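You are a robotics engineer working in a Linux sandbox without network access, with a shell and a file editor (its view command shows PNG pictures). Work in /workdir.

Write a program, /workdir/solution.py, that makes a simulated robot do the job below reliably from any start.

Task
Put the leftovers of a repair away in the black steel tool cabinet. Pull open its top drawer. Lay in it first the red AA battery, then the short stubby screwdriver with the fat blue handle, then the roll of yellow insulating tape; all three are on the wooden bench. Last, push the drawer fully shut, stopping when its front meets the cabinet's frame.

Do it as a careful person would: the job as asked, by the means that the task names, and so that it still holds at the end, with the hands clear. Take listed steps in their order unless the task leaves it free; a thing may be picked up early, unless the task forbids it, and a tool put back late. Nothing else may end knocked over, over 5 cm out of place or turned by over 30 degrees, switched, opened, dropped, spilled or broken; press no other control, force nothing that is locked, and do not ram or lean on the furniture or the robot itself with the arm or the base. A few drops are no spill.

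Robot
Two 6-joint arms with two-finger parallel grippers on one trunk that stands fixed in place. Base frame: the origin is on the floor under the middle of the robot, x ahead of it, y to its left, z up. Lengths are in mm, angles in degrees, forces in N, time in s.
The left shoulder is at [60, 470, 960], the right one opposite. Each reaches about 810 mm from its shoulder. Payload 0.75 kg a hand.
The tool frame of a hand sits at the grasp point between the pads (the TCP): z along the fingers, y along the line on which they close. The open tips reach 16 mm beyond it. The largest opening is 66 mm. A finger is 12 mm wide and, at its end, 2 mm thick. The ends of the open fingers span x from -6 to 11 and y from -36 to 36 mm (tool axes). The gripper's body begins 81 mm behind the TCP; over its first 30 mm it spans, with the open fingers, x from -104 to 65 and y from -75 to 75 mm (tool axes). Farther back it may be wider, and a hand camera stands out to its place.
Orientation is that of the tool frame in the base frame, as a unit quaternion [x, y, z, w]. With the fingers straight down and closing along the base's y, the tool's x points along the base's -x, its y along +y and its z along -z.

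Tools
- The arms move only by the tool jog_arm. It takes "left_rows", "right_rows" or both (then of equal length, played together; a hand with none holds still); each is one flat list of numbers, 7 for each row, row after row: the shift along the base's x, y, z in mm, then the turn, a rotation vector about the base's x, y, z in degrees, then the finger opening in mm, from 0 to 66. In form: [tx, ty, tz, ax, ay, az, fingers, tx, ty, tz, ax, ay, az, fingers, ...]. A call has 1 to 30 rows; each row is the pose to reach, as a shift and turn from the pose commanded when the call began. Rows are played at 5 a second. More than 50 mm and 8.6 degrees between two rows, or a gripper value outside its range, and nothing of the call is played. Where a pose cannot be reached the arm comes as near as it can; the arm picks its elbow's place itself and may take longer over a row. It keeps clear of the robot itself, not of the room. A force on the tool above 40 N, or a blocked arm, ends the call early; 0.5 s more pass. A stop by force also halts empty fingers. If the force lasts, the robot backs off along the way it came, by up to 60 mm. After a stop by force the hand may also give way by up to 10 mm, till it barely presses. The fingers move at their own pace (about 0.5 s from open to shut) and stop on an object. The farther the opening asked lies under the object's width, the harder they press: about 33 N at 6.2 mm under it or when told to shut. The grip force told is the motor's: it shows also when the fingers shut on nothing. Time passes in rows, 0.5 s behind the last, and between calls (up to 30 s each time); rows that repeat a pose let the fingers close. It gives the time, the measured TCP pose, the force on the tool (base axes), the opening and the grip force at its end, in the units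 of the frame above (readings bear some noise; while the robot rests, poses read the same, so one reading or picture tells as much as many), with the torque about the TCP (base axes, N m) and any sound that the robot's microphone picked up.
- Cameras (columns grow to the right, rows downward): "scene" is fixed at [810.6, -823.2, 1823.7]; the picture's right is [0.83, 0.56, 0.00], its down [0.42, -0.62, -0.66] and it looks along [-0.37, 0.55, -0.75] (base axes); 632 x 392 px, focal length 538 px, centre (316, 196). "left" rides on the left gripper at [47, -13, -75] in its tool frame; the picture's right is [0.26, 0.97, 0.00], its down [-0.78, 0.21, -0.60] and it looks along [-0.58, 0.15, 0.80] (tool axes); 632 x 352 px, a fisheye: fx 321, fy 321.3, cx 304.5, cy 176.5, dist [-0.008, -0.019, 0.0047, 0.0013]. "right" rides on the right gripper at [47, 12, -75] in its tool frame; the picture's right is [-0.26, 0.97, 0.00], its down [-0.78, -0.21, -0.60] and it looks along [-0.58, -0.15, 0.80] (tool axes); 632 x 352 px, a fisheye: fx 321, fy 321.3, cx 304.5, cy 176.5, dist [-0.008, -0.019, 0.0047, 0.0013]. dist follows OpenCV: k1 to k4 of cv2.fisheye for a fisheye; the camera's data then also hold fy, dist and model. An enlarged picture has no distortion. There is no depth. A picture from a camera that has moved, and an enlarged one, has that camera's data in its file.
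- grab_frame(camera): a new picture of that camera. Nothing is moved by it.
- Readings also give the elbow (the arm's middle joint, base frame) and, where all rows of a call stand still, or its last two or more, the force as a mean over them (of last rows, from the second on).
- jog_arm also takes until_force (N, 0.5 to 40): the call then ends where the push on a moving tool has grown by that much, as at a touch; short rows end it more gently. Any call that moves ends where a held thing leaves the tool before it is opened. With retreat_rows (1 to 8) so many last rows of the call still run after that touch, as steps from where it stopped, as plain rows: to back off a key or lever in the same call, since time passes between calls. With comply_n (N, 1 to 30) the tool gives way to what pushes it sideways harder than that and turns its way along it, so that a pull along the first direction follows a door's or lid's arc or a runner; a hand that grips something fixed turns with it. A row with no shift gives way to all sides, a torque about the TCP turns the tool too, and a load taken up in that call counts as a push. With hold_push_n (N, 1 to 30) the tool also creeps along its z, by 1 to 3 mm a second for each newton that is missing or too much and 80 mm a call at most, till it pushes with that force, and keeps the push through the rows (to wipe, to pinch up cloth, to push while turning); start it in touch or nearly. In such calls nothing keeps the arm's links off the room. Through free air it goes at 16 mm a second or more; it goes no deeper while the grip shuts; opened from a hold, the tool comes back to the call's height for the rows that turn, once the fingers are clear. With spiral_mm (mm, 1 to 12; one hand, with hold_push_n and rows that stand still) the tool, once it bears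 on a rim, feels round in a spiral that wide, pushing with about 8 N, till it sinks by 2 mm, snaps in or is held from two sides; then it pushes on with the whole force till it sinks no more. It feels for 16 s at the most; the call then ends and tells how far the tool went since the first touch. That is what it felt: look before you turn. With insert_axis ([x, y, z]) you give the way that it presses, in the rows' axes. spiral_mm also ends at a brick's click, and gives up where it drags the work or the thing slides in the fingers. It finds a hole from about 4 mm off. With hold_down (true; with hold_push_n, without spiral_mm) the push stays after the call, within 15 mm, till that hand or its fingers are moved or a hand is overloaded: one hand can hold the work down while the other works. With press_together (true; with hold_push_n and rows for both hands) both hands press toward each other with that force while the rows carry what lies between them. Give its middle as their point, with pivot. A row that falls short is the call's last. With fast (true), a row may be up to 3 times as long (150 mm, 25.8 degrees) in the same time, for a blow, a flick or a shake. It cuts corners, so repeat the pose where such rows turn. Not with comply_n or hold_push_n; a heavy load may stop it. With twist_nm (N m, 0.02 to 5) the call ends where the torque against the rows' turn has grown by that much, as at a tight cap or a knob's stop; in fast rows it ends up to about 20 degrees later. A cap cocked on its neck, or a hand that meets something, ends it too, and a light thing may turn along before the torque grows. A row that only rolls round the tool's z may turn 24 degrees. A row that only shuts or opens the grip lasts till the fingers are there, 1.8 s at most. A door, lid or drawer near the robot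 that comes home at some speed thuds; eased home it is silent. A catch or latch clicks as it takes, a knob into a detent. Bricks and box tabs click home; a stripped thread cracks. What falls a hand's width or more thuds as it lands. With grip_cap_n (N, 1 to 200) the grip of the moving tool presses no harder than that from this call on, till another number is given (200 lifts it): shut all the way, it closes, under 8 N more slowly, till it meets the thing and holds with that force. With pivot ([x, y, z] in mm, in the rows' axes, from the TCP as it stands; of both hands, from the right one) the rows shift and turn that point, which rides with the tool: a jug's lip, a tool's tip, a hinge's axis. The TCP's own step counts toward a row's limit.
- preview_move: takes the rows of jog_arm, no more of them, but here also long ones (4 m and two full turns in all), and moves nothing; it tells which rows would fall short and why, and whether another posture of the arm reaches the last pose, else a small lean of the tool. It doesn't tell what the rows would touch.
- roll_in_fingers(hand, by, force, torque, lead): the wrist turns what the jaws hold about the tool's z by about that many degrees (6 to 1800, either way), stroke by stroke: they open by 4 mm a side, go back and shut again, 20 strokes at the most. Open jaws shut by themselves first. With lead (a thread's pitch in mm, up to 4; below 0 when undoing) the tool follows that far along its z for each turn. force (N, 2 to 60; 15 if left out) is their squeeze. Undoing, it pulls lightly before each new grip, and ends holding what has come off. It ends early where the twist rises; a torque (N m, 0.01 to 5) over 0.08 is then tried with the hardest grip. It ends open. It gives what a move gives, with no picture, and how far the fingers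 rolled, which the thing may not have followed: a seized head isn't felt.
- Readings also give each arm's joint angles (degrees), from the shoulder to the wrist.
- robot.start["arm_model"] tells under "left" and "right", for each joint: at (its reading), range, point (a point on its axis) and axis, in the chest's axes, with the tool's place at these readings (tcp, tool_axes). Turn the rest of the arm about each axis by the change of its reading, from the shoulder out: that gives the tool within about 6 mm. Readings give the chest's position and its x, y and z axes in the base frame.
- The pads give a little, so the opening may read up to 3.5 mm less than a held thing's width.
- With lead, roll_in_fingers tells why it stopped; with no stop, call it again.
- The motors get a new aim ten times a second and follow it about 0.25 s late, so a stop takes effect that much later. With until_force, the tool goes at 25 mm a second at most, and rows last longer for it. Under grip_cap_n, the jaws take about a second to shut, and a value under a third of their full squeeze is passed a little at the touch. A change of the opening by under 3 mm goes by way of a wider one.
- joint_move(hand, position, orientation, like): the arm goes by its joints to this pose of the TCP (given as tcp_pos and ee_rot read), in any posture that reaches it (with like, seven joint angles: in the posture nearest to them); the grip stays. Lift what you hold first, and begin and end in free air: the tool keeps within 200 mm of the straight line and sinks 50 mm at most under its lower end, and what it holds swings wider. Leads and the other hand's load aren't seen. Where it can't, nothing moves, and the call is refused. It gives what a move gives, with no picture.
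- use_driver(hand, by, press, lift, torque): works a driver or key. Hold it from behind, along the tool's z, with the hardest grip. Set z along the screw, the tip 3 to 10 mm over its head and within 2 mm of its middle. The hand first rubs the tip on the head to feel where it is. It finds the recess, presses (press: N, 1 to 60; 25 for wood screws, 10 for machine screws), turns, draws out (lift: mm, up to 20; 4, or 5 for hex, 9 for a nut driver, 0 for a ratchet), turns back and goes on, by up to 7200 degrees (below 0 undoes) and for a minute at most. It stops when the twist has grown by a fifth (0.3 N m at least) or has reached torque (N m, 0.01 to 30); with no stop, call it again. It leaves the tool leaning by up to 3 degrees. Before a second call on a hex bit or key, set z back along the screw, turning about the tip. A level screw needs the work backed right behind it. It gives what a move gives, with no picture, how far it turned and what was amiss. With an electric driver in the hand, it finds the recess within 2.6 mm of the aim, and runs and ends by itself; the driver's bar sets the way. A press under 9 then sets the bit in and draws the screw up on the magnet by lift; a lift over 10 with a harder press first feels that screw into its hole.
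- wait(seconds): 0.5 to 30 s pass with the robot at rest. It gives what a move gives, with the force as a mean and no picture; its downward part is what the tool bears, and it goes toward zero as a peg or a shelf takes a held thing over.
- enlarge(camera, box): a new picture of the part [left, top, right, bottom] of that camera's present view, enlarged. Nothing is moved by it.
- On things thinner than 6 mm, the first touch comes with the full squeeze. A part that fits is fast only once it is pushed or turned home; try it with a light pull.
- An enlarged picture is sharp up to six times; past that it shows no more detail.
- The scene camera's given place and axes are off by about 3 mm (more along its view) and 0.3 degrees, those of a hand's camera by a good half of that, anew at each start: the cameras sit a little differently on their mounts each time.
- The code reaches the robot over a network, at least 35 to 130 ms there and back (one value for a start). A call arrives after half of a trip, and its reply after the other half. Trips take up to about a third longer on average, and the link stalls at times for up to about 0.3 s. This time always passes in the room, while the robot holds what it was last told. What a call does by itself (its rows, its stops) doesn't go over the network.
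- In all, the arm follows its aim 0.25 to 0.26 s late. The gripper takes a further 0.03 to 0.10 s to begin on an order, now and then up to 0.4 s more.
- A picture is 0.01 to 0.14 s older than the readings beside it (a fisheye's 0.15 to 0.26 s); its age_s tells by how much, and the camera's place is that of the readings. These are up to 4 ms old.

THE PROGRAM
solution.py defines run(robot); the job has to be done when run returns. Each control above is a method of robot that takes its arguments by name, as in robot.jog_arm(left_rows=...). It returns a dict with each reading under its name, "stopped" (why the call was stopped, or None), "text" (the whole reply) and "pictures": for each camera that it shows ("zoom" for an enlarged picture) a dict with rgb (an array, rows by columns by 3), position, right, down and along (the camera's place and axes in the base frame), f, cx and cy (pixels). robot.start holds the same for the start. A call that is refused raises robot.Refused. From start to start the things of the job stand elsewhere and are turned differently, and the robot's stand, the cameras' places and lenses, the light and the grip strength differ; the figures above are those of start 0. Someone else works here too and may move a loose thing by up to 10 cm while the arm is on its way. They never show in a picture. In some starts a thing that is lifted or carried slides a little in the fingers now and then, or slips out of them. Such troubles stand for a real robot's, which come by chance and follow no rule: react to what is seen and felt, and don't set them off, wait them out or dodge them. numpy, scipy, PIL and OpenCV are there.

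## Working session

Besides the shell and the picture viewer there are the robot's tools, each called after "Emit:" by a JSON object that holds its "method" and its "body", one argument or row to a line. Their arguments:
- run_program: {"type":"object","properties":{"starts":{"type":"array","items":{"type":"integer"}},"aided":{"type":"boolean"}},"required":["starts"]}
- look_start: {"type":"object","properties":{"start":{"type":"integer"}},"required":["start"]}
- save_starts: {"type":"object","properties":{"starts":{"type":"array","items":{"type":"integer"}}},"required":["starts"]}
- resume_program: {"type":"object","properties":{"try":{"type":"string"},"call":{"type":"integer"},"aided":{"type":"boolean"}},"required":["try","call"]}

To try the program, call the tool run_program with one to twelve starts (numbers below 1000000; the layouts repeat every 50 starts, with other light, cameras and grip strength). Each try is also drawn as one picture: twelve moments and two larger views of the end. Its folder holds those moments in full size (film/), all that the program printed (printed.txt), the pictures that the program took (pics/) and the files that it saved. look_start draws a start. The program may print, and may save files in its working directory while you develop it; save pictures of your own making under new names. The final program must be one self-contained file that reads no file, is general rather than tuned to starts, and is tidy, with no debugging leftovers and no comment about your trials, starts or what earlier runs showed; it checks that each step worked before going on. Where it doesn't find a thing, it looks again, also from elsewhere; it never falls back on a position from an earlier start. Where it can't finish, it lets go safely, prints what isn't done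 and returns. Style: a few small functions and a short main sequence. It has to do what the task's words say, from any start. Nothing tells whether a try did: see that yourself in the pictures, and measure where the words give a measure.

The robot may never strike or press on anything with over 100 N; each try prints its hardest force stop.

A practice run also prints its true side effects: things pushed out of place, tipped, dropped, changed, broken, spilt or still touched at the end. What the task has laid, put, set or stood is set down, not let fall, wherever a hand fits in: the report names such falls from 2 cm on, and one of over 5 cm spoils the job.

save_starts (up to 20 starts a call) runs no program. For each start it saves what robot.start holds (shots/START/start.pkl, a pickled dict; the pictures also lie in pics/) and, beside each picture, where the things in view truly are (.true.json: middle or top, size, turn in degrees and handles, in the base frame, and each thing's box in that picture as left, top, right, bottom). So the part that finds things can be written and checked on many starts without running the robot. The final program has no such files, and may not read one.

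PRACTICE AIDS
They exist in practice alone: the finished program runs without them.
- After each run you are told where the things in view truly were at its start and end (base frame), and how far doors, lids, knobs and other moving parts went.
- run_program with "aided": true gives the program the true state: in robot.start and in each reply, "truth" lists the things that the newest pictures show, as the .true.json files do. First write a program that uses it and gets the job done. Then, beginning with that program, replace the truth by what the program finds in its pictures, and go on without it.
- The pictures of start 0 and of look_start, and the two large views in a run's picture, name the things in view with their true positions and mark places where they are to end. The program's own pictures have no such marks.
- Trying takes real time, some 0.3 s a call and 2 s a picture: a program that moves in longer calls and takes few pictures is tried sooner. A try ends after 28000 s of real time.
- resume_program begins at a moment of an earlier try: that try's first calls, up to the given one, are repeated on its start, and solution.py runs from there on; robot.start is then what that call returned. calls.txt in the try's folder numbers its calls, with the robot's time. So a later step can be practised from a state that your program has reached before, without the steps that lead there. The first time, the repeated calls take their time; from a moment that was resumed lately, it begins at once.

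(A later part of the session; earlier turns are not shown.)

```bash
        for spin in spins:
            self.left.settle(np.r_[stand, self.cabinet[3] + spin, 0, 8], step=25)
            pictures.append(self.left.look())
        return pictures

    def over_bench(self, spot):
        x, y, _ = to_local(self.cabinet, spot)
        return BENCH_FRONT - 25 < x < 260 and BENCH_SIDE - 25 < y < 800

    def over_drawer(self, spot):
        x, y, _ = to_local(self.drawer, spot)
        return DRAWER_FRONT - 15 < x < self.slide + 100 and abs(y) < DRAWER_SIDE + 15

    def get_bearings(self):
        """Find the cabinet and the items, and calibrate the left arm on them."""
        ahead, pictures = np.array([620., -220, 0, 0]), [self.scene()]
        self.stand_aside(self.left)
        self.cabinet = find_cabinet(pictures + [self.scene()], ahead, 240, 12)
        if self.cabinet is None:
            self.cabinet = ahead + [0, 0, 60, 0]
            self.cabinet = find_cabinet(self.pan([0, -25, -50, -75]), ahead, 240, 12)
        if self.cabinet is None:
            raise Unfinished("the cabinet was not found")
        middle = to_base(self.cabinet, [0, BENCH_SIDE + 140, BENCH_TOP])
        picture = self.scene(middle, 280)
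        seen = {item: detect(picture, item, BENCH_TOP, self.over_bench) for item in ITEMS}
        self.on_bench = {item: place for item, place in seen.items() if place is not None}
        targets, views = [place[:3] for place in self.on_bench.values()] + [middle], []
        for i, angles in enumerate([(40, 0, 0), (20, 0, 15), (10, 15, 5), (0, 0, 0),
                                    (0, 0, 10), (-10, -15, 10), (0, 0, 25), (-35, 0, 5)]):
            self.view((middle + targets[i % len(targets)]) / 2, 290, *angles)
            views.append(self.left.look())
        self.left.offsets, self.scene_shift = calibrate(self.left, views, self.on_bench)
        self.cabinet = find_cabinet(self.pan([-15, -40, -65]), self.cabinet, 60, 6)
        if self.cabinet is None:
            raise Unfinished("the top drawer's pull was not found")

    def survey_drawer(self):
        """Measure how far the drawer is out, and map what lies in it."""
        pictures = self.pan([-130, -105, -80, -55, -30])
        self.slide = find_slide(pictures, self.cabinet, self.slide)
        if self.slide is None:
            raise Unfinished("the drawer is not seen to be open")
        self.drawer = np.r_[to_base(self.cabinet, [-self.slide, 0, 0]), self.cabinet[3]]
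        floor = to_base(self.drawer, grid(np.arange(DRAWER_FRONT + 10, self.slide + 20, 2),
                                          range(-60, DRAWER_SIDE - 20, 2), [DRAWER_FLOOR + 7]))
        rgb = np.nan_to_num(colours(pictures, floor))
        odd = (rgb.max(1) > np.median(rgb.max(1)) + 70) | (np.ptp(rgb, axis=1) > 45)
        self.contents = floor[odd] + [0, 0, 3]

    def searches(self, near):
        """Pictures in which to seek an item: first where it was, then all over bench and drawer."""
        yield self.scene(near, 180)
        spots = grid([-130, 0, 130], [420, 540, 660], [BENCH_TOP])
        spots = np.vstack([spots, grid(np.arange(110 - self.slide, 0, 100), [230, 110, -10], [DRAWER_FLOOR])])
        spots = sorted(to_base(self.cabinet, spots), key=lambda spot: np.linalg.norm((spot - near)[:2]))
        self.stand_aside(self.left)
        yield self.scene(near, 180)
        yield self.scene(near, 400)
        for spot in [near] + spots:
            self.view(spot, BENCH_TOP + 230 - spot[2])
            yield self.left.look(spot, 140)

    def locate(self, item, near):
        """The item's place and the surface on which it lies."""
        for picture in self.searches(near):
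            for surface, allowed in (BENCH_TOP, self.over_bench), (DRAWER_FLOOR, self.over_drawer):
                place = detect(picture, item, surface, allowed)
                if place is not None:
                    return place, surface
        raise Unfinished(f"the {item.name} was not found")

    # Planning.

    def blocks(self):
        """Bench, cabinet, and the drawer's front and side, as (frame, low corner, high corner)."""
        return [(self.cabinet, [BENCH_FRONT, BENCH_SIDE, 0], [600, 2000, BENCH_TOP]),
                (self.cabinet, [PULL_DEPTH - 2, -BENCH_SIDE, 0], [600, BENCH_SIDE, CABINET_TOP]),
                (self.drawer, [0, -DRAWER_SIDE, 0], [DRAWER_FRONT, DRAWER_SIDE + 15, PULL_TOP + 5]),
                (self.drawer, [0, DRAWER_SIDE, 0], [600, DRAWER_SIDE + 15, PULL_TOP - 5])]

    def plan_lay(self, item, half_turn=0, pitch=25):
        """A hand pose and a free place in the drawer for the item; later items keep their room."""
        kept = np.empty((0, 3))
        for each in ITEMS[ITEMS.index(item):][::-1]:
            options = grid(np.arange(DRAWER_FRONT + 20, self.slide, 8), range(0, DRAWER_SIDE - 20, 8),
                           [DRAWER_FLOOR + each.height], range(-30, 31, 10), [0], range(15, 51, 5))
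            spots, angles = to_base(self.drawer, options[:, :3]), options[:, 3:]
            cost = abs(angles[:, 0]) / 6 + angles[:, 2] / 3 + abs(angles[:, 2] - pitch) * (each is item) / 2
            angles[:, 0] += heading(spots - self.left.shoulder)
            poses, places = holding(each, spots, angles), np.c_[spots, angles[:, 0] + half_turn]
            easy = strain(self.left, poses) == 0
            poses, places, cost, balls = poses[easy], places[easy], cost[easy], item_balls(each)
            cost += hand_crowding(poses, min(each.width + 14, OPEN), self.contents, self.blocks())**2 / 8
            cost += crowding(to_base(places, balls[:, :3]), balls[:, 3],
                             np.vstack([self.contents, kept]), self.blocks())**2 / 6
            kept = np.vstack([kept, bulk(each, places[cost.argmin()])])
        return poses[cost.argmin()], places[cost.argmin()]

    def plan_grasp(self, item, place, surface):
        """The hand pose that takes the item squarely, at about the pitch at which it will be laid."""
        radial = heading(place[:3] - self.left.shoulder)
        angles = grid(radial + np.arange(-110, 111, 2.5), range(-30, 31, 3), np.arange(0, 56, 2.5))
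        askew = abs(wrap(2 * (angles[:, 0] - place[3]))) / 2 * (len(item.spine) > 1)
        poses = holding(item, place[:3], angles)
        cost = (20 * strain(self.left, poses) + askew**2 / 10 + angles[:, 1]**2 * item.width / item.height / 16
                + (angles[:, 2] - self.plan_lay(item)[0][5])**2 / 25 + abs(angles[:, 0] - radial) / 10)
        others = [bulk(other, at) for other, at in self.on_bench.items() if other is not item]
        cost += hand_crowding(poses, item.opening, np.vstack([self.contents, *others]),
                              self.blocks() if surface == DRAWER_FLOOR else ())**2 / 6
        return poses[cost.argmin()]

    # Carrying.

    def holds(self, item):
        return item.width - 7 < self.left.gap < min(item.width + 9, OPEN - 1.5)

    def pick(self, item, place, surface):
        """Take the item; False where it has been moved or the fingers miss it."""
        arm, grasp = self.left, self.plan_grasp(item, place, surface)
        hover = backed_off(grasp, 20 + 50 * np.tan(np.radians(grasp[5])), 55)
        arm.opening = OPEN
        arm.move(backed_off(hover, 0, BENCH_TOP - surface + 20))
        arm.settle(hover)
        seen = detect(arm.look(place[:3], 70), item, surface, around(place, 70), place[3])
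        if seen is None or np.linalg.norm((seen - place)[:3]) > 25:
            return False
        grasp[:3] += (seen - place)[:3]
        arm.opening = item.opening
        arm.move(backed_off(grasp, item.run_in, 40), step=12)
        arm.settle(backed_off(grasp, item.run_in, 10), step=8)
        if item.run_in:
            arm.settle(backed_off(grasp, 0, 8), step=4)
        arm.feel(grasp, [0, 0, -12])
        arm.grip(0)
        return self.holds(item)

    def lay(self, item, place):
        """Carry the held item into the drawer and set it down; False where it is lost on the way."""
        arm = self.left
        pose, _ = self.plan_lay(item, 180 * (abs(wrap(arm.pose[3] - place[3])) > 90), arm.pose[5])
        level = BENCH_TOP + 65
        lifted = backed_off(arm.pose, 10, level - arm.pose[2])
        above = backed_off(pose, 25, level - pose[2] - 40)
        x = max(to_local(self.cabinet, pose[:3])[0], BENCH_FRONT + 50)
        edge = np.r_[to_base(self.cabinet, [x, BENCH_SIDE + 20, level]), (lifted + pose)[3:] / 2]
        way = [(12, [lifted]), (25, [edge, above, backed_off(pose, 0, 60)]), (8, [backed_off(pose, 0, 22)])]
        for step, goals in way:
            if not arm.move(*goals, step=step) and self.holds(item):
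                arm.move(goals[-1], step=8)
            if not self.holds(item):
                return False
        if not arm.feel(pose, [0, 0, -20]):
            raise Unfinished("the drawer's floor was not felt")
        laid = self.holds(item)
        arm.grip(min(arm.gap + 12, OPEN))
        arm.move(backed_off(arm.pose, 10, 45), step=8)
        return laid

    def put_away(self, item):
        arm = self.left
        near = self.on_bench.pop(item, to_base(self.cabinet, [0, BENCH_SIDE + 140, BENCH_TOP]))[:3]
        for _ in range(8):
            place, surface = self.locate(item, near)
            laid = self.pick(item, place, surface) and self.lay(item, place)
            near = np.r_[arm.pose[:2], BENCH_TOP if self.over_bench(arm.pose[:3]) else DRAWER_FLOOR]
            if arm.opening == 0:
                arm.grip(min(arm.gap + 12, OPEN))
            arm.rise(BENCH_TOP + 80)
            arm.opening = OPEN
            if laid:
                return self.survey_drawer()
        raise Unfinished(f"the {item.name} could not be carried")

    # The drawer.

    def at_drawer(self, x, z, spin=0, roll=0, pitch=0):
        """A pose of the right hand on its line of pull, in the cabinet's frame."""
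        y = np.clip(self.right.shoulder[1] + 300 - self.cabinet[1], -150, 150)
        return np.r_[to_base(self.cabinet, [x, y, z]), self.cabinet[3] + spin, roll, pitch]

    def pull_handle(self):
        """Pinch the pull from the front and draw it as far as the wrist has room before the trunk."""
        arm, level = self.right, (105, 82, 0)
        out = min(self.cabinet[0] - TRUNK_FRONT - 242, 220)
        for z in PULL_TOP - PULL_HEIGHT / 2 + np.array([0, 12, -12]):
            arm.opening = 60
            arm.move(self.at_drawer(-70, max(z, min(arm.pose[2], BENCH_TOP + 70)), *level),
                     self.at_drawer(-70, z, *level))
            start = self.at_drawer(-12, z, *level)
            arm.move(start, step=8)
            arm.feel(start, turned([55, 0, 0], self.cabinet[3]), step=2.5)
            x = to_local(self.cabinet, arm.pose[:3])[0] - 9
            arm.settle(self.at_drawer(x, z, *level))
            arm.grip(0)
            if abs(arm.gap - PULL_HEIGHT) < 7:
                z = arm.pose[2]
                arm.move(self.at_drawer(x - 25, z, *level), step=4)
                arm.move(self.at_drawer(x - out, z, *level), step=10)
            held = abs(arm.gap - PULL_HEIGHT) < 7
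            arm.grip(60)
            self.slide = x - to_local(self.cabinet, arm.pose[:3])[0]
            arm.move(self.at_drawer(x - self.slide - 42, z, 125, 82, 0), step=8)
            if held and self.slide > out - 20:
                return
        raise Unfinished("the drawer's pull could not be drawn")

    def open_drawer(self):
        """Start the drawer by its pull, then draw it on with the fingers behind its front."""
        arm, depth = self.right, PULL_TOP - 7
        self.pull_handle()
        arm.rise(BENCH_TOP + 70)
        arm.opening = 0
        x = DRAWER_FRONT + 42 - self.slide
        arm.move(self.at_drawer(x, BENCH_TOP + 60))
        arm.settle(self.at_drawer(x, depth))
        self.slide = min(self.cabinet[0] - TRUNK_FRONT - 70, DRAWER_TRAVEL)
        arm.move(self.at_drawer(DRAWER_FRONT + 30 - self.slide, depth), step=8)
        arm.move(self.at_drawer(DRAWER_FRONT + 10 - self.slide, depth), step=3)
        self.hooked = to_local(self.cabinet, arm.pose[:3])[0]
        arm.move(self.at_drawer(self.hooked + 12, depth + 10), step=6)
        self.stand_aside(arm)
        self.survey_drawer()

    def shut_drawer(self):
        """Push the pull with the shut fingers, easing the drawer home, and see that it is shut."""
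        arm, depth = self.right, PULL_TOP - 7
        x, pitch = self.hooked - DRAWER_FRONT - 35, 0
        for _ in range(3):
            self.stand_aside(self.left)
            arm.opening = 0
            arm.move(self.at_drawer(x, BENCH_TOP + 60, 0, 0, pitch))
            arm.settle(self.at_drawer(x, depth + 40, 0, 0, pitch))
            arm.settle(self.at_drawer(x, depth, 0, 0, pitch), step=6)
            start = self.at_drawer(-45, depth, 0, 0, 20)
            arm.move(start, step=8)
            arm.feel(start, turned([60, 0, 0], self.cabinet[3]), step=2.5)
            arm.move(start, step=10)
            self.stand_aside(arm)
            self.slide = find_slide(self.pan([-15, -40, -65]), self.cabinet, 40)
            if self.slide is not None and self.slide < 3:
                return
            x, pitch = -150, 20
        raise Unfinished("the drawer does not go home")

    def let_go(self):
        """Set down what the left hand still holds, and take both hands away."""
        if self.left.opening == 0 and self.left.gap > 5:
            self.left.feel(self.left.pose, [0, 0, DRAWER_FLOOR - self.left.pose[2]])
        for arm in self.left, self.right:
            arm.grip(min(arm.gap + 14, OPEN))
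            self.stand_aside(arm)


def run(robot):
    job = Job(robot)
    steps = [("find the cabinet", job.get_bearings), ("open the top drawer", job.open_drawer)]
    steps += [(f"lay the {item.name} in the drawer", lambda item=item: job.put_away(item)) for item in ITEMS]
    steps += [("shut the drawer", job.shut_drawer)]
    try:
        while steps:
            steps[0][1]()
            steps.pop(0)
    except (Unfinished, robot.Refused) as trouble:
        print(f"Stopped: {trouble}. Not done: {'; '.join(name for name, _ in steps)}.")
    job.let_go()
E
cat > dbg.py <<'E'


# ======== development logging ========
import pickle as _pk, traceback as _tb
np.set_printoptions(suppress=True,precision=1,linewidth=200)
_LOG=[];_T={};_S={'t':0,'n':0}
def _log(*a): _LOG.append(f"[{_S['n']} {_S['t']:.0f}s] "+' '.join(str(x) for x in a))
def _fmt(x):
    if isinstance(x,Item):return x.name
    if isinstance(x,Arm):return x.side
    if isinstance(x,np.ndarray):return str(x) if x.size<10 else f'<{x.shape}>'
    if isinstance(x,(tuple,list)):return '('+','.join(_fmt(y) for y in x)+')' if len(x)<5 else '[..]'
    if isinstance(x,(float,np.floating)):return f'{x:.2f}'
    if isinstance(x,dict) or callable(x) or isinstance(x,Job):return '.'
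    return str(x)
def _wrap(owner,name,extra=None):
    f=owner[name] if isinstance(owner,dict) else getattr(owner,name)
    def g(*a,**k):
        r=f(*a,**k);_log(name.upper(),' '.join(_fmt(x) for x in a),'->',_fmt(r),extra(a,r) if extra else '');return r
    if isinstance(owner,dict):owner[name]=g
    else:setattr(owner,name,g)
def _tr(item):
    t=_T.get({'battery':'aa battery','screwdriver':'stubby screwdriver','tape':'insulating tape'}[item.name])
    return f"TRUE {t.get('handles',[t['centre']])[0]} {t.get('yaw')} tilt {t.get('tilt')}" if t else ''
def _dr(*a):
    t=_T.get('top drawer cabinet drawer');return f"TRUE {t['handles'][0]} {t['now']}" if t else ''
_G=globals()
_wrap(_G,'find_cabinet',lambda a,r:(_dr(),None if r is None else _fmt((pull_score(a[0],r[None])[0],side_score(a[0],r[None])[0]))));_wrap(_G,'find_slide',_dr);_wrap(_G,'calibrate');_wrap(_G,'fit')
_wrap(_G,'detect',lambda a,r:_tr(a[1]))
for _n in ['plan_lay','plan_grasp','pick','lay','locate']:_wrap(Job,_n)
_wrap(Job,'put_away',lambda a,r:_tr(a[1]))
def _sv(a,r):
    j=a[0];_pk.dump({k:v for k,v in vars(j).items() if k not in('robot','left','right','on_bench')},open(f"state{_S['n']}.pkl",'wb'));return len(j.contents)
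_wrap(Job,'survey_drawer',_sv)
_wrap(Arm,'feel',lambda a,r:f'off {a[0].pose-a[1]}');_wrap(Arm,'settle',lambda a,r:f'off {a[0].pose-a[1]}');_wrap(Arm,'grip',lambda a,r:a[0].gap)
class _R:
    def __init__(s,r):s.r=r;s.start=r.start;s.Refused=r.Refused
    def __getattr__(s,n):
        def f(**k):
            _S['n']+=1
            r=getattr(s.r,n)(**k);_S['t']=r.get('time_s',_S['t'])
            for t in r.get('truth') or []:_T[t['name']]=t
            if n=='jog_arm':
                h='left' if 'left_rows' in k else 'right';rows=k[h+'_rows']
                ex=[l for l in r['text'].split('\n') if not l.startswith(('left_','right_','chest','time_s','left joints','right joints','stops so far'))]
                _log('  jog',h[0],len(rows)//7,np.array(rows[-7:]),'->',np.array(r[h+'_tcp_pos']),'F',np.array(r[h+'_wrist_force']),'gap',r[h+'_finger_gap'],'q',np.array(r[h+'_joint angles'])[3:].round(),*(['!!',ex] if ex else []))
            return r
        return f
_run=run
def run(robot):
    try:_run(_R(robot))
    except Exception:_log(_tb.format_exc());print(_tb.format_exc()[-600:])
    open('log.txt','w').write('\n'.join(_LOG)+'\n')
E
cat main.py dbg.py > solution.py
cat > t8.py <<'E'
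from dev import *
from main import *
import time
print(attitude(np.array([0,0,0,105,82,0.])).as_matrix().T)
for s in range(20):
    T=truth(s);H=np.array(T['top drawer cabinet drawer']['handles'][0]);p=load(f'shots/{s}/pics/000_scene.png');t=time.time()
    c=find_cabinet([p],np.array([620.,-220,0,0]),240,12)
    print(s,None if c is None else (c[:2]-H[:2],c[3].round(1),pull_score([p],c[None]).round(2).tolist(),side_score([p],c[None]).round(2).tolist()),round(time.time()-t,1))
E
python3 t8.py
```

```text
[[ 0.3 -1.   0. ]
 [-0.1 -0.   1. ]
 [-1.  -0.3 -0.1]]
0 (array([-0.1,  5.4]), np.float64(-0.3), [0.65], [1.08]) 0.6
1 (array([-0.9, -3.8]), np.float64(0.2), [0.69], [1.22]) 0.6
2 (array([ 2.1, -3.2]), np.float64(-0.3), [0.67], [1.12]) 0.6
3 (array([13.3, -1.8]), np.float64(0.3), [0.65], [1.19]) 0.6
4 None 0.7
5 (array([0.2, 7.9]), np.float64(0.0), [0.7], [1.16]) 0.7
6 (array([ 6. , -0.1]), np.float64(-0.5), [0.64], [1.18]) 0.7
7 (array([-4.2,  3.4]), np.float64(0.2), [0.57], [1.25]) 0.7
8 (array([-11.4,   6.7]), np.float64(-0.3), [0.63], [1.02]) 0.7
9 (array([ 1.6, -4.6]), np.float64(0.1), [0.68], [1.2]) 0.6
10 (array([-1.6,  2.2]), np.float64(-0.2), [0.51], [1.19]) 0.7
11 None 0.6
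12 None 0.6
13 (array([0.9, 7.9]), np.float64(-0.1), [0.67], [1.01]) 0.6
14 (array([-10.6,  -1.9]), np.float64(-0.4), [0.7], [1.25]) 0.6
15 (array([-1.9,  3.1]), np.float64(0.1), [0.66], [1.11]) 0.6
16 (array([-8.9,  0.6]), np.float64(-0.2), [0.66], [1.24]) 0.6
17 (array([3.7, 2.4]), np.float64(0.1), [0.7], [1.28]) 0.6
18 (array([-4.8,  2.3]), np.float64(0.4), [0.49], [1.3]) 0.6
19 (array([ 1. , -0.9]), np.float64(0.2), [0.66], [1.11]) 0.6
```

```bash
cd /workdir && ls && wc -l main.py dbg.py && sed -n 1,340p main.py
```

```text
dbg.py
dev.py
lib0.py
main.py
mont.py
pics
runs
shots
solution.py
start0
t1.py
t2.py
t3.py
t4.py
t5.py
t6.py
t7.py
t8.py
tab.py
tmp
vis0.py
  785 main.py
   53 dbg.py
  838 total
"""Put the battery, the stubby screwdriver and the tape away in the tool cabinet's top drawer.

The right arm works the drawer, the left one looks and carries. Units are mm, degrees and N.
A hand pose is (x, y, z, spin, roll, pitch): with no roll or pitch the fingers point down,
and spin is the heading of the hand's camera. A place is (x, y, z, heading).
"""
from dataclasses import dataclass
from itertools import combinations, product

import cv2
import numpy as np
from scipy.optimize import least_squares
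from scipy.spatial import cKDTree
from scipy.spatial.transform import Rotation as Rot

# Furniture. The cabinet's frame lies on the floor under the middle of the shut pull's lip.
BENCH_TOP, CABINET_TOP, PULL_TOP, DRAWER_FLOOR = 850, 838, 795, 738
PULL_DEPTH, PULL_HEIGHT, PULL_END = 32, 24, 292
DRAWER_FRONT, DRAWER_SIDE, DRAWER_TRAVEL = 55, 299, 415
BENCH_FRONT, BENCH_SIDE = -198, 350

# Robot. PLAY is how far each joint's aim leads it while it turns back, and forth.
UPPER_ARM, FOREARM, HAND, STRETCH, TRUNK_FRONT = 305.9, 300, 200, 602, 175
PLAY = np.array([[-.2, -1.8, -1.2, -.2, -.4, -.2], [.2, -.3, 0, .2, .4, .2]])
FINGERTIPS, OPEN = np.array([2, 0, 16]), 66


class Unfinished(Exception):
    """A step of the job could not be done."""


@dataclass(eq=False)
class Item:
    name: str
    colour: object  # tells its coloured pixels from red, green and blue
    rings: list     # its coloured skin: (place on axis, radius, normal's lean, always shows)
    dip: float      # of its axis, as it lies
    spine: list     # its bulk: balls along its heading, as (place, radius)
    height: float   # of the gripped point over what it lies on
    width: float
    opening: float
    run_in: float   # how far the fingers come in level, where they only just fit round it


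ITEMS = [
    Item("battery",
         lambda r, g, b: (r > 1.75 * g) & (r > 1.6 * b) & (r > g + 35) & (g - b < .2 * (r - b)),
         [(-19, 7.1, 0, 1), (19, 7.1, 0, 1)],
         0, [(-24, 7), (-12, 7), (0, 7), (12, 7), (24, 7)], 7, 14, 36, 0),
    Item("screwdriver",
         lambda r, g, b: (b > 1.22 * r) & (b > 1.13 * g) & (b > r + 15) & (g - r < .5 * (b - r)),
         [(-20, 5, -80, 0), (-17.5, 12, -55, 0), (-12, 17.3, -30, 0),
          (20, 13.8, 0, 1), (29, 14, 20, 1), (31, 11, 85, 1)],
         4, [(-3, 18), (18, 15), (42, 4), (57, 4), (72, 4)], 17, 32, 58, 0),
    Item("tape",
         lambda r, g, b: (g > 50) & ((g - b) / g - abs(r - g) / np.maximum(r, g) > .25),
         [(-9.5, 31, 0, 1), (9.5, 31, 0, 1), (9.5, 31, 90, 0)],
         -90, [(0, 31)], 9.5, 61, OPEN, 28),
]


# ---------------------------------------------------------------- geometry

def unit(v):
    return v / np.linalg.norm(v, axis=-1, keepdims=True)


def wrap(angle):
    return (angle + 180) % 360 - 180


def heading(v):
    return np.degrees(np.arctan2(v[..., 1], v[..., 0]))


def grid(*ranges):
    return np.stack(np.meshgrid(*ranges, indexing="ij"), -1).reshape(-1, len(ranges)).astype(float)


def turned(points, angle):
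    """Points turned about the vertical; many angles give as many sets of points."""
    return np.asarray(points) @ Rot.from_euler("z", -angle, degrees=True).as_matrix()


def to_base(place, points):
    origin = place[:3] if place.ndim == 1 else place[:, None, :3]
    return turned(points, place[..., 3]) + origin


def to_local(place, points):
    return turned(points - place[:3], -place[3])


def attitude(pose):
    return Rot.from_euler("ZXY", pose[..., 3:] * [1, 1, -1] + [0, 0, 180], degrees=True)


def backed_off(pose, back, up):
    return np.r_[to_base(pose, [-back, 0, up]), pose[3:]]


# ---------------------------------------------------------------- arms

class Arm:
    """Moves an arm by true poses, making up for its joints' offsets and play."""

    def __init__(self, robot, side):
        self.robot, self.side = robot, side
        self.shoulder = np.array([60, 470 if side == "left" else -470, 960])
        self.offsets, self.lead, self.opening = np.zeros(6), PLAY.mean(0), OPEN
        self.read(robot.start)

    def read(self, reply):
        self.gap = reply[self.side + "_finger_gap"]
        self.force = np.array(reply[self.side + "_wrist_force"])
        self.joints = self.inverse(np.array(reply[self.side + "_tcp_pos"]),
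                                   Rot.from_quat(reply[self.side + "_ee_rot"]), STRETCH + 3.8)

    def forward(self, q):
        upper = Rot.from_euler("ZY", q[:2], degrees=True)
        fore = upper * Rot.from_euler("Y", q[2] - 90, degrees=True)
        rot = fore * Rot.from_euler("XYX", q[3:], degrees=True) * Rot.from_euler("Y", np.pi / 2)
        links = upper.apply([0, 0, UPPER_ARM]) + fore.apply([FOREARM, 0, 0]) + rot.apply([0, 0, HAND])
        return self.shoulder + links, rot

    def wrist(self, position, rot):
        return position - rot.apply([0, 0, HAND]) - self.shoulder

    def inverse(self, position, rot, stretch=STRETCH):
        """Joint angles for one pose or many; beyond the arm's stretch, the nearest."""
        wrist = self.wrist(position, rot)
        far = np.minimum(np.linalg.norm(wrist, axis=-1), stretch)
        bend = np.arccos((far**2 - UPPER_ARM**2 - FOREARM**2) / (2 * UPPER_ARM * FOREARM))
        lean = np.arccos(unit(wrist)[..., 2]) - np.arcsin(FOREARM * np.sin(bend) / far)
        swing = np.radians(heading(wrist))
        fore = Rot.from_euler("ZY", np.stack([swing, lean + bend - np.pi / 2], -1))
        rest = (fore.inv() * rot * Rot.from_euler("Y", -np.pi / 2)).as_euler("XYX")
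        return np.degrees(np.concatenate([np.stack([swing, lean, bend], -1), rest], -1))

    @property
    def pose(self):
        position, rot = self.forward(self.joints + self.offsets)
        spin, roll, pitch = rot.as_euler("ZXY", degrees=True)
        return np.r_[position, self.joints[0] + wrap(spin - self.joints[0]), roll, wrap(180 - pitch)]

    def jog(self, rows):
        reply = self.robot.jog_arm(**{self.side + "_rows": np.ravel(rows).astype(float).tolist()})
        self.read(reply)
        return not reply["stopped"]

    def play(self, poses):
        """Pass through the poses in one call; False if it was stopped."""
        before, rows = self.joints, []
        origin, facing = self.forward(before + self.lead)
        for pose in poses:
            joints = self.inverse(pose[:3], attitude(pose)) - self.offsets
            self.lead = np.clip(self.lead + 4 * (joints - before), *PLAY)
            position, rot = self.forward(joints + self.lead)
            rows.append([*position - origin, *(rot * facing.inv()).as_rotvec(degrees=True), self.opening])
            before = joints
        return self.jog(rows)

    def move(self, *goals, step=25):
        """Go through the goals on straight lines; False if the arm was stopped."""
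        poses = [self.pose]
        for goal in goals:
            way = goal - poses[-1]
            count = max(np.linalg.norm(way[:3]) / step, np.abs(way[3:]).sum() / 5)
            poses += list(np.linspace(poses[-1], goal, int(count) + 2)[1:])
        return all(self.play(poses[i:i + 30]) for i in range(1, len(poses), 30))

    def settle(self, goal, step=12):
        for _ in range(5):
            if not self.move(goal, step=step) or np.abs(self.pose - goal).max() < 1.5:
                break

    def rise(self, level):
        if self.pose[2] < level:
            self.move(backed_off(self.pose, 0, level - self.pose[2]), step=15)

    def grip(self, opening):
        self.opening = opening
        self.jog([[0, 0, 0, 0, 0, 0, opening]] * 3)

    def feel(self, start, way, step=3):
        """Creep from start along way till the hand stalls or is pushed back; False if it never is."""
        along, gone, push = unit(np.array(way, float)), [], []
        while not gone or gone[-1] < np.linalg.norm(way):
            gone.append((self.pose - start)[:3] @ along)
            push.append(-self.force @ along)
            if len(gone) > 3 and (gone[-1] - gone[-3] < .5 * step or push[-1] - push[-3] > 12):
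                return True
            if not self.play([start + np.r_[along * (gone[-1] + step), 0, 0, 0]]):
                return True
        return False

    def mounted(self, picture, offsets):
        """A picture of this hand, with its camera where those joint offsets put it."""
        position, rot = self.forward(picture["joints"] + offsets)
        eye, right, down, along = rot.apply(picture["mount"])
        return dict(picture, position=position + eye, right=right, down=down, along=along)

    def look(self, at=None, radius=0):
        self.read(self.robot.wait(seconds=.5))
        picture = photograph(self.robot, self.side)
        position, rot = self.forward(self.joints)
        mount = rot.inv().apply([picture["position"] - position, *axes(picture)])
        picture = self.mounted(dict(picture, joints=self.joints, mount=mount), self.offsets)
        return picture if at is None else enlarged(self.robot, self.side, picture, at, radius)


# ---------------------------------------------------------------- cameras

def photograph(robot, camera):
    return robot.grab_frame(camera=camera)["pictures"][camera]


def enlarged(robot, camera, picture, at, radius):
    """A sharper picture of what lies round a point in that camera's present picture."""
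    size = np.array(picture["rgb"].shape[1::-1])
    half = max(30, picture["f"] * radius / np.linalg.norm(at - picture["position"]))
    middle = np.clip(project(picture, at), 0, size)
    box = np.clip([middle - half, middle + half], 0, size).astype(int).ravel().tolist()
    zoom = robot.enlarge(camera=camera, box=box)["pictures"]["zoom"]
    return dict(zoom, **{key: picture[key] for key in ("position", "right", "down", "along")})


def axes(picture):
    return np.array([picture["right"], picture["down"], picture["along"]])


def lens(picture):
    """Angles off the camera's axis, and how many pixels from the centre they show."""
    angle = np.linspace(0, 1.4, 500)
    if "dist" in picture:
        return angle, picture["f"] * angle * np.polyval([*picture["dist"][::-1], 1], angle**2)
    return angle, picture["f"] * np.tan(angle)


def project(picture, points):
    ray = unit((points - picture["position"]) @ axes(picture).T)
    out = np.interp(np.arccos(ray[..., 2:]), *lens(picture))
    return unit(ray[..., :2] + 1e-9) * out + [picture["cx"] - .5, picture["cy"] - .5]


def rays(picture, pixels):
    off = np.reshape(pixels, (-1, 2)) - np.array([picture["cx"] - .5, picture["cy"] - .5]) + 1e-9
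    angle = np.interp(np.linalg.norm(off, axis=1, keepdims=True), *lens(picture)[::-1])
    return np.c_[unit(off) * np.sin(angle), np.cos(angle)] @ axes(picture)


def on_level(picture, ray, level):
    return picture["position"] + ray * (level - picture["position"][2]) / min(ray[2], -1e-3)


def past_fingers(picture, points):
    """Which points a hand's camera sees between or beyond its open fingers."""
    eye = picture["mount"][0]
    ray = (points - picture["position"]) @ axes(picture).T @ picture["mount"][1:]
    crossing = eye - ray * eye[0] / np.minimum(ray[..., :1], -1e-3)
    return (crossing[..., 2] > 30) | (abs(crossing[..., 1] - eye[1] / 4) < 23)


def colours(pictures, points):
    """The brightest colour that the pictures show at each point, or NaN where none shows it."""
    found = np.full(points.shape, np.nan)
    for picture in pictures:
        pixel = np.rint(project(picture, points)).astype(int)
        seen = ((pixel >= 0) & (pixel < picture["rgb"].shape[1::-1])).all(-1)
        if "mount" in picture:
            seen &= past_fingers(picture, points)
        smooth = cv2.GaussianBlur(picture["rgb"], (3, 3), .7)
        found[seen] = np.fmax(found[seen], smooth[pixel[seen][:, 1], pixel[seen][:, 0]])
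    return found


# ---------------------------------------------------------------- finding things

def contrast(pictures, places, line, lights, darks):
    """For each place, how much brighter one side of a line in its frame is than the other."""
    def shade(shift):
        return np.log(8 + colours(pictures, to_base(places, line + shift)).mean(-1))
    rise = np.min([shade(s) for s in lights], 0) - np.max([shade(s) for s in darks], 0)
    return np.nansum(np.tanh(rise), 1) / (np.isfinite(rise).sum(1) + len(line) / 4)


def pull_score(pictures, places, rim=True):
    """How well each place fits the bright pull with the dark cabinet behind it."""
    behind = rim & (pictures[0]["position"][0] > places[:, 0] + PULL_DEPTH)
    places = places + np.outer(np.where(behind, CABINET_TOP, PULL_TOP), [0, 0, 1, 0])
    return contrast(pictures, places, grid([PULL_DEPTH], range(-200, 281, 12), [0]),
                    [[-3, 0, 0]], grid([3, 28, 52], [0], [0]))


def side_score(pictures, places):
    """How well each place fits the pull's left end and the bench's edge beside the cabinet."""
    edge = grid(range(60, 300, 12), [BENCH_SIDE], [BENCH_TOP])
    end = grid(range(2, 26, 4), [PULL_END], [PULL_TOP])
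    return (contrast(pictures, places, edge, grid([0], [4, 20], [0]), grid([0], [-4, -30, -70], [0]))
            + contrast(pictures, places, edge, [[0, 15, 0]], [[0, -25, 0]])
            + contrast(pictures, places, end, [[0, -4, 0]], [[0, 4, 0]]) / 2)


def find_cabinet(pictures, near, span, turn):
    """The shut cabinet's place, within span and turn of near, or None."""
    place = near
    for share in (1, .3, .08):
        shifts, turns = np.linspace(-span, span, 161) * share, np.linspace(-turn, turn, 25) * share
        places = place + grid(shifts, [0], [0], turns)
        place = places[pull_score(pictures, places).argmax()]
        places = place + np.outer(shifts, np.r_[turned([0, 1, 0], place[3]), 0])
        place = places[side_score(pictures, places).argmax()]
    sure = pull_score(pictures, place[None]) > .3 and side_score(pictures, place[None]) > .4
    return place if sure else None


def find_slide(pictures, cabinet, near):
    """How far the drawer is out, within 60 mm of near, or None."""
    slides = near + np.arange(-60, 60, .5)
    score = pull_score(pictures, cabinet - np.outer(slides, np.r_[turned([1, 0, 0], cabinet[3]), 0]), False)
    return slides[score.argmax()] if score.max() > .3 else None


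def outlines(picture, item, level, allowed):
    """The rays round each group of patches in the item's colour that lie where allowed."""
    smooth = cv2.GaussianBlur(picture["rgb"].astype(np.float32), (3, 3), .7) + 1
    mask = item.colour(*cv2.split(smooth)).astype(np.uint8)
    patches = []
    for contour in cv2.findContours(mask, cv2.RETR_EXTERNAL, cv2.CHAIN_APPROX_NONE)[0]:
        outline = rays(picture, contour)
        spot = on_level(picture, outline.mean(0), level)
        scale = np.linalg.norm(spot - picture["position"]) / picture["f"]
        if len(contour) > 4 and (cv2.contourArea(contour) + len(contour) / 2) * scale**2 > 12 and allowed(spot):
            patches.append((spot, outline))
    link = np.ptp([ring[0] for ring in item.rings]) + 10
    groups = {tuple(i for i, (other, _) in enumerate(patches) if np.linalg.norm(other - spot) < link)
              for spot, _ in patches}
    return [np.vstack([patches[i][1] for i in group]) for group in groups]
```

```bash
cd /workdir && cat dbg.py && cat dev.py mont.py t8.py
```

```text
# ======== development logging ========
import pickle as _pk, traceback as _tb
np.set_printoptions(suppress=True,precision=1,linewidth=200)
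_LOG=[];_T={};_S={'t':0,'n':0}
def _log(*a): _LOG.append(f"[{_S['n']} {_S['t']:.0f}s] "+' '.join(str(x) for x in a))
def _fmt(x):
    if isinstance(x,Item):return x.name
    if isinstance(x,Arm):return x.side
    if isinstance(x,np.ndarray):return str(x) if x.size<10 else f'<{x.shape}>'
    if isinstance(x,(tuple,list)):return '('+','.join(_fmt(y) for y in x)+')' if len(x)<5 else '[..]'
    if isinstance(x,(float,np.floating)):return f'{x:.2f}'
    if isinstance(x,dict) or callable(x) or isinstance(x,Job):return '.'
    return str(x)
def _wrap(owner,name,extra=None):
    f=owner[name] if isinstance(owner,dict) else getattr(owner,name)
    def g(*a,**k):
        r=f(*a,**k);_log(name.upper(),' '.join(_fmt(x) for x in a),'->',_fmt(r),extra(a,r) if extra else '');return r
    if isinstance(owner,dict):owner[name]=g
    else:setattr(owner,name,g)
def _tr(item):
    t=_T.get({'battery':'aa battery','screwdriver':'stubby screwdriver','tape':'insulating tape'}[item.name])
    return f"TRUE {t.get('handles',[t['centre']])[0]} {t.get('yaw')} tilt {t.get('tilt')}" if t else ''
def _dr(*a):
    t=_T.get('top drawer cabinet drawer');return f"TRUE {t['handles'][0]} {t['now']}" if t else ''
_G=globals()
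_wrap(_G,'find_cabinet',lambda a,r:(_dr(),None if r is None else _fmt((pull_score(a[0],r[None])[0],side_score(a[0],r[None])[0]))));_wrap(_G,'find_slide',_dr);_wrap(_G,'calibrate');_wrap(_G,'fit')
_wrap(_G,'detect',lambda a,r:_tr(a[1]))
for _n in ['plan_lay','plan_grasp','pick','lay','locate']:_wrap(Job,_n)
_wrap(Job,'put_away',lambda a,r:_tr(a[1]))
def _sv(a,r):
    j=a[0];_pk.dump({k:v for k,v in vars(j).items() if k not in('robot','left','right','on_bench')},open(f"state{_S['n']}.pkl",'wb'));return len(j.contents)
_wrap(Job,'survey_drawer',_sv)
_wrap(Arm,'feel',lambda a,r:f'off {a[0].pose-a[1]}');_wrap(Arm,'settle',lambda a,r:f'off {a[0].pose-a[1]}');_wrap(Arm,'grip',lambda a,r:a[0].gap)
class _R:
    def __init__(s,r):s.r=r;s.start=r.start;s.Refused=r.Refused
    def __getattr__(s,n):
        def f(**k):
            _S['n']+=1
            r=getattr(s.r,n)(**k);_S['t']=r.get('time_s',_S['t'])
            for t in r.get('truth') or []:_T[t['name']]=t
            if n=='jog_arm':
                h='left' if 'left_rows' in k else 'right';rows=k[h+'_rows']
                ex=[l for l in r['text'].split('\n') if not l.startswith(('left_','right_','chest','time_s','left joints','right joints','stops so far'))]
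                _log('  jog',h[0],len(rows)//7,np.array(rows[-7:]),'->',np.array(r[h+'_tcp_pos']),'F',np.array(r[h+'_wrist_force']),'gap',r[h+'_finger_gap'],'q',np.array(r[h+'_joint angles'])[3:].round(),*(['!!',ex] if ex else []))
            return r
        return f
_run=run
def run(robot):
    try:_run(_R(robot))
    except Exception:_log(_tb.format_exc());print(_tb.format_exc()[-600:])
    open('log.txt','w').write('\n'.join(_LOG)+'\n')
import json,cv2,numpy as np,pickle,glob
from mont import mont
np.set_printoptions(suppress=True,precision=1,linewidth=200)
def load(f):
    p={k:(np.array(v) if isinstance(v,list) else v) for k,v in json.load(open(f[:-4]+'.json')).items()}
    p['rgb']=cv2.imread(f)[...,::-1].copy();return p
def truth(s):
    T={}
    for c in ['scene','left','right']:
        for t in json.load(open(f'shots/{s}/pics/000_{c}.true.json'))['things']: T[t['name']]=t
    return T
import sys,cv2,numpy as np
def mont(files,out,cols=3,scale=1.0,labels=None):
    ims=[cv2.imread(f) if isinstance(f,str) else f for f in files]
    h=max(i.shape[0] for i in ims);w=max(i.shape[1] for i in ims)
    rows=(len(ims)+cols-1)//cols
    M=np.zeros((rows*h,cols*w,3),np.uint8)
    for k,i in enumerate(ims):
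        r,c=divmod(k,cols);M[r*h:r*h+i.shape[0],c*w:c*w+i.shape[1]]=i
        t=labels[k] if labels else (files[k][-34:] if isinstance(files[k],str) else str(k))
        cv2.putText(M,str(t),(c*w+4,r*h+14),0,0.45,(0,255,0),1)
    if scale!=1: M=cv2.resize(M,None,fx=scale,fy=scale,interpolation=cv2.INTER_AREA if scale<1 else cv2.INTER_CUBIC)
    cv2.imwrite(out,M)
if __name__=='__main__':
    mont(sys.argv[4:],sys.argv[1],int(sys.argv[2]),float(sys.argv[3]))
from dev import *
from main import *
import time
print(attitude(np.array([0,0,0,105,82,0.])).as_matrix().T)
for s in range(20):
    T=truth(s);H=np.array(T['top drawer cabinet drawer']['handles'][0]);p=load(f'shots/{s}/pics/000_scene.png');t=time.time()
    c=find_cabinet([p],np.array([620.,-220,0,0]),240,12)
    print(s,None if c is None else (c[:2]-H[:2],c[3].round(1),pull_score([p],c[None]).round(2).tolist(),side_score([p],c[None]).round(2).tolist()),round(time.time()-t,1))
```

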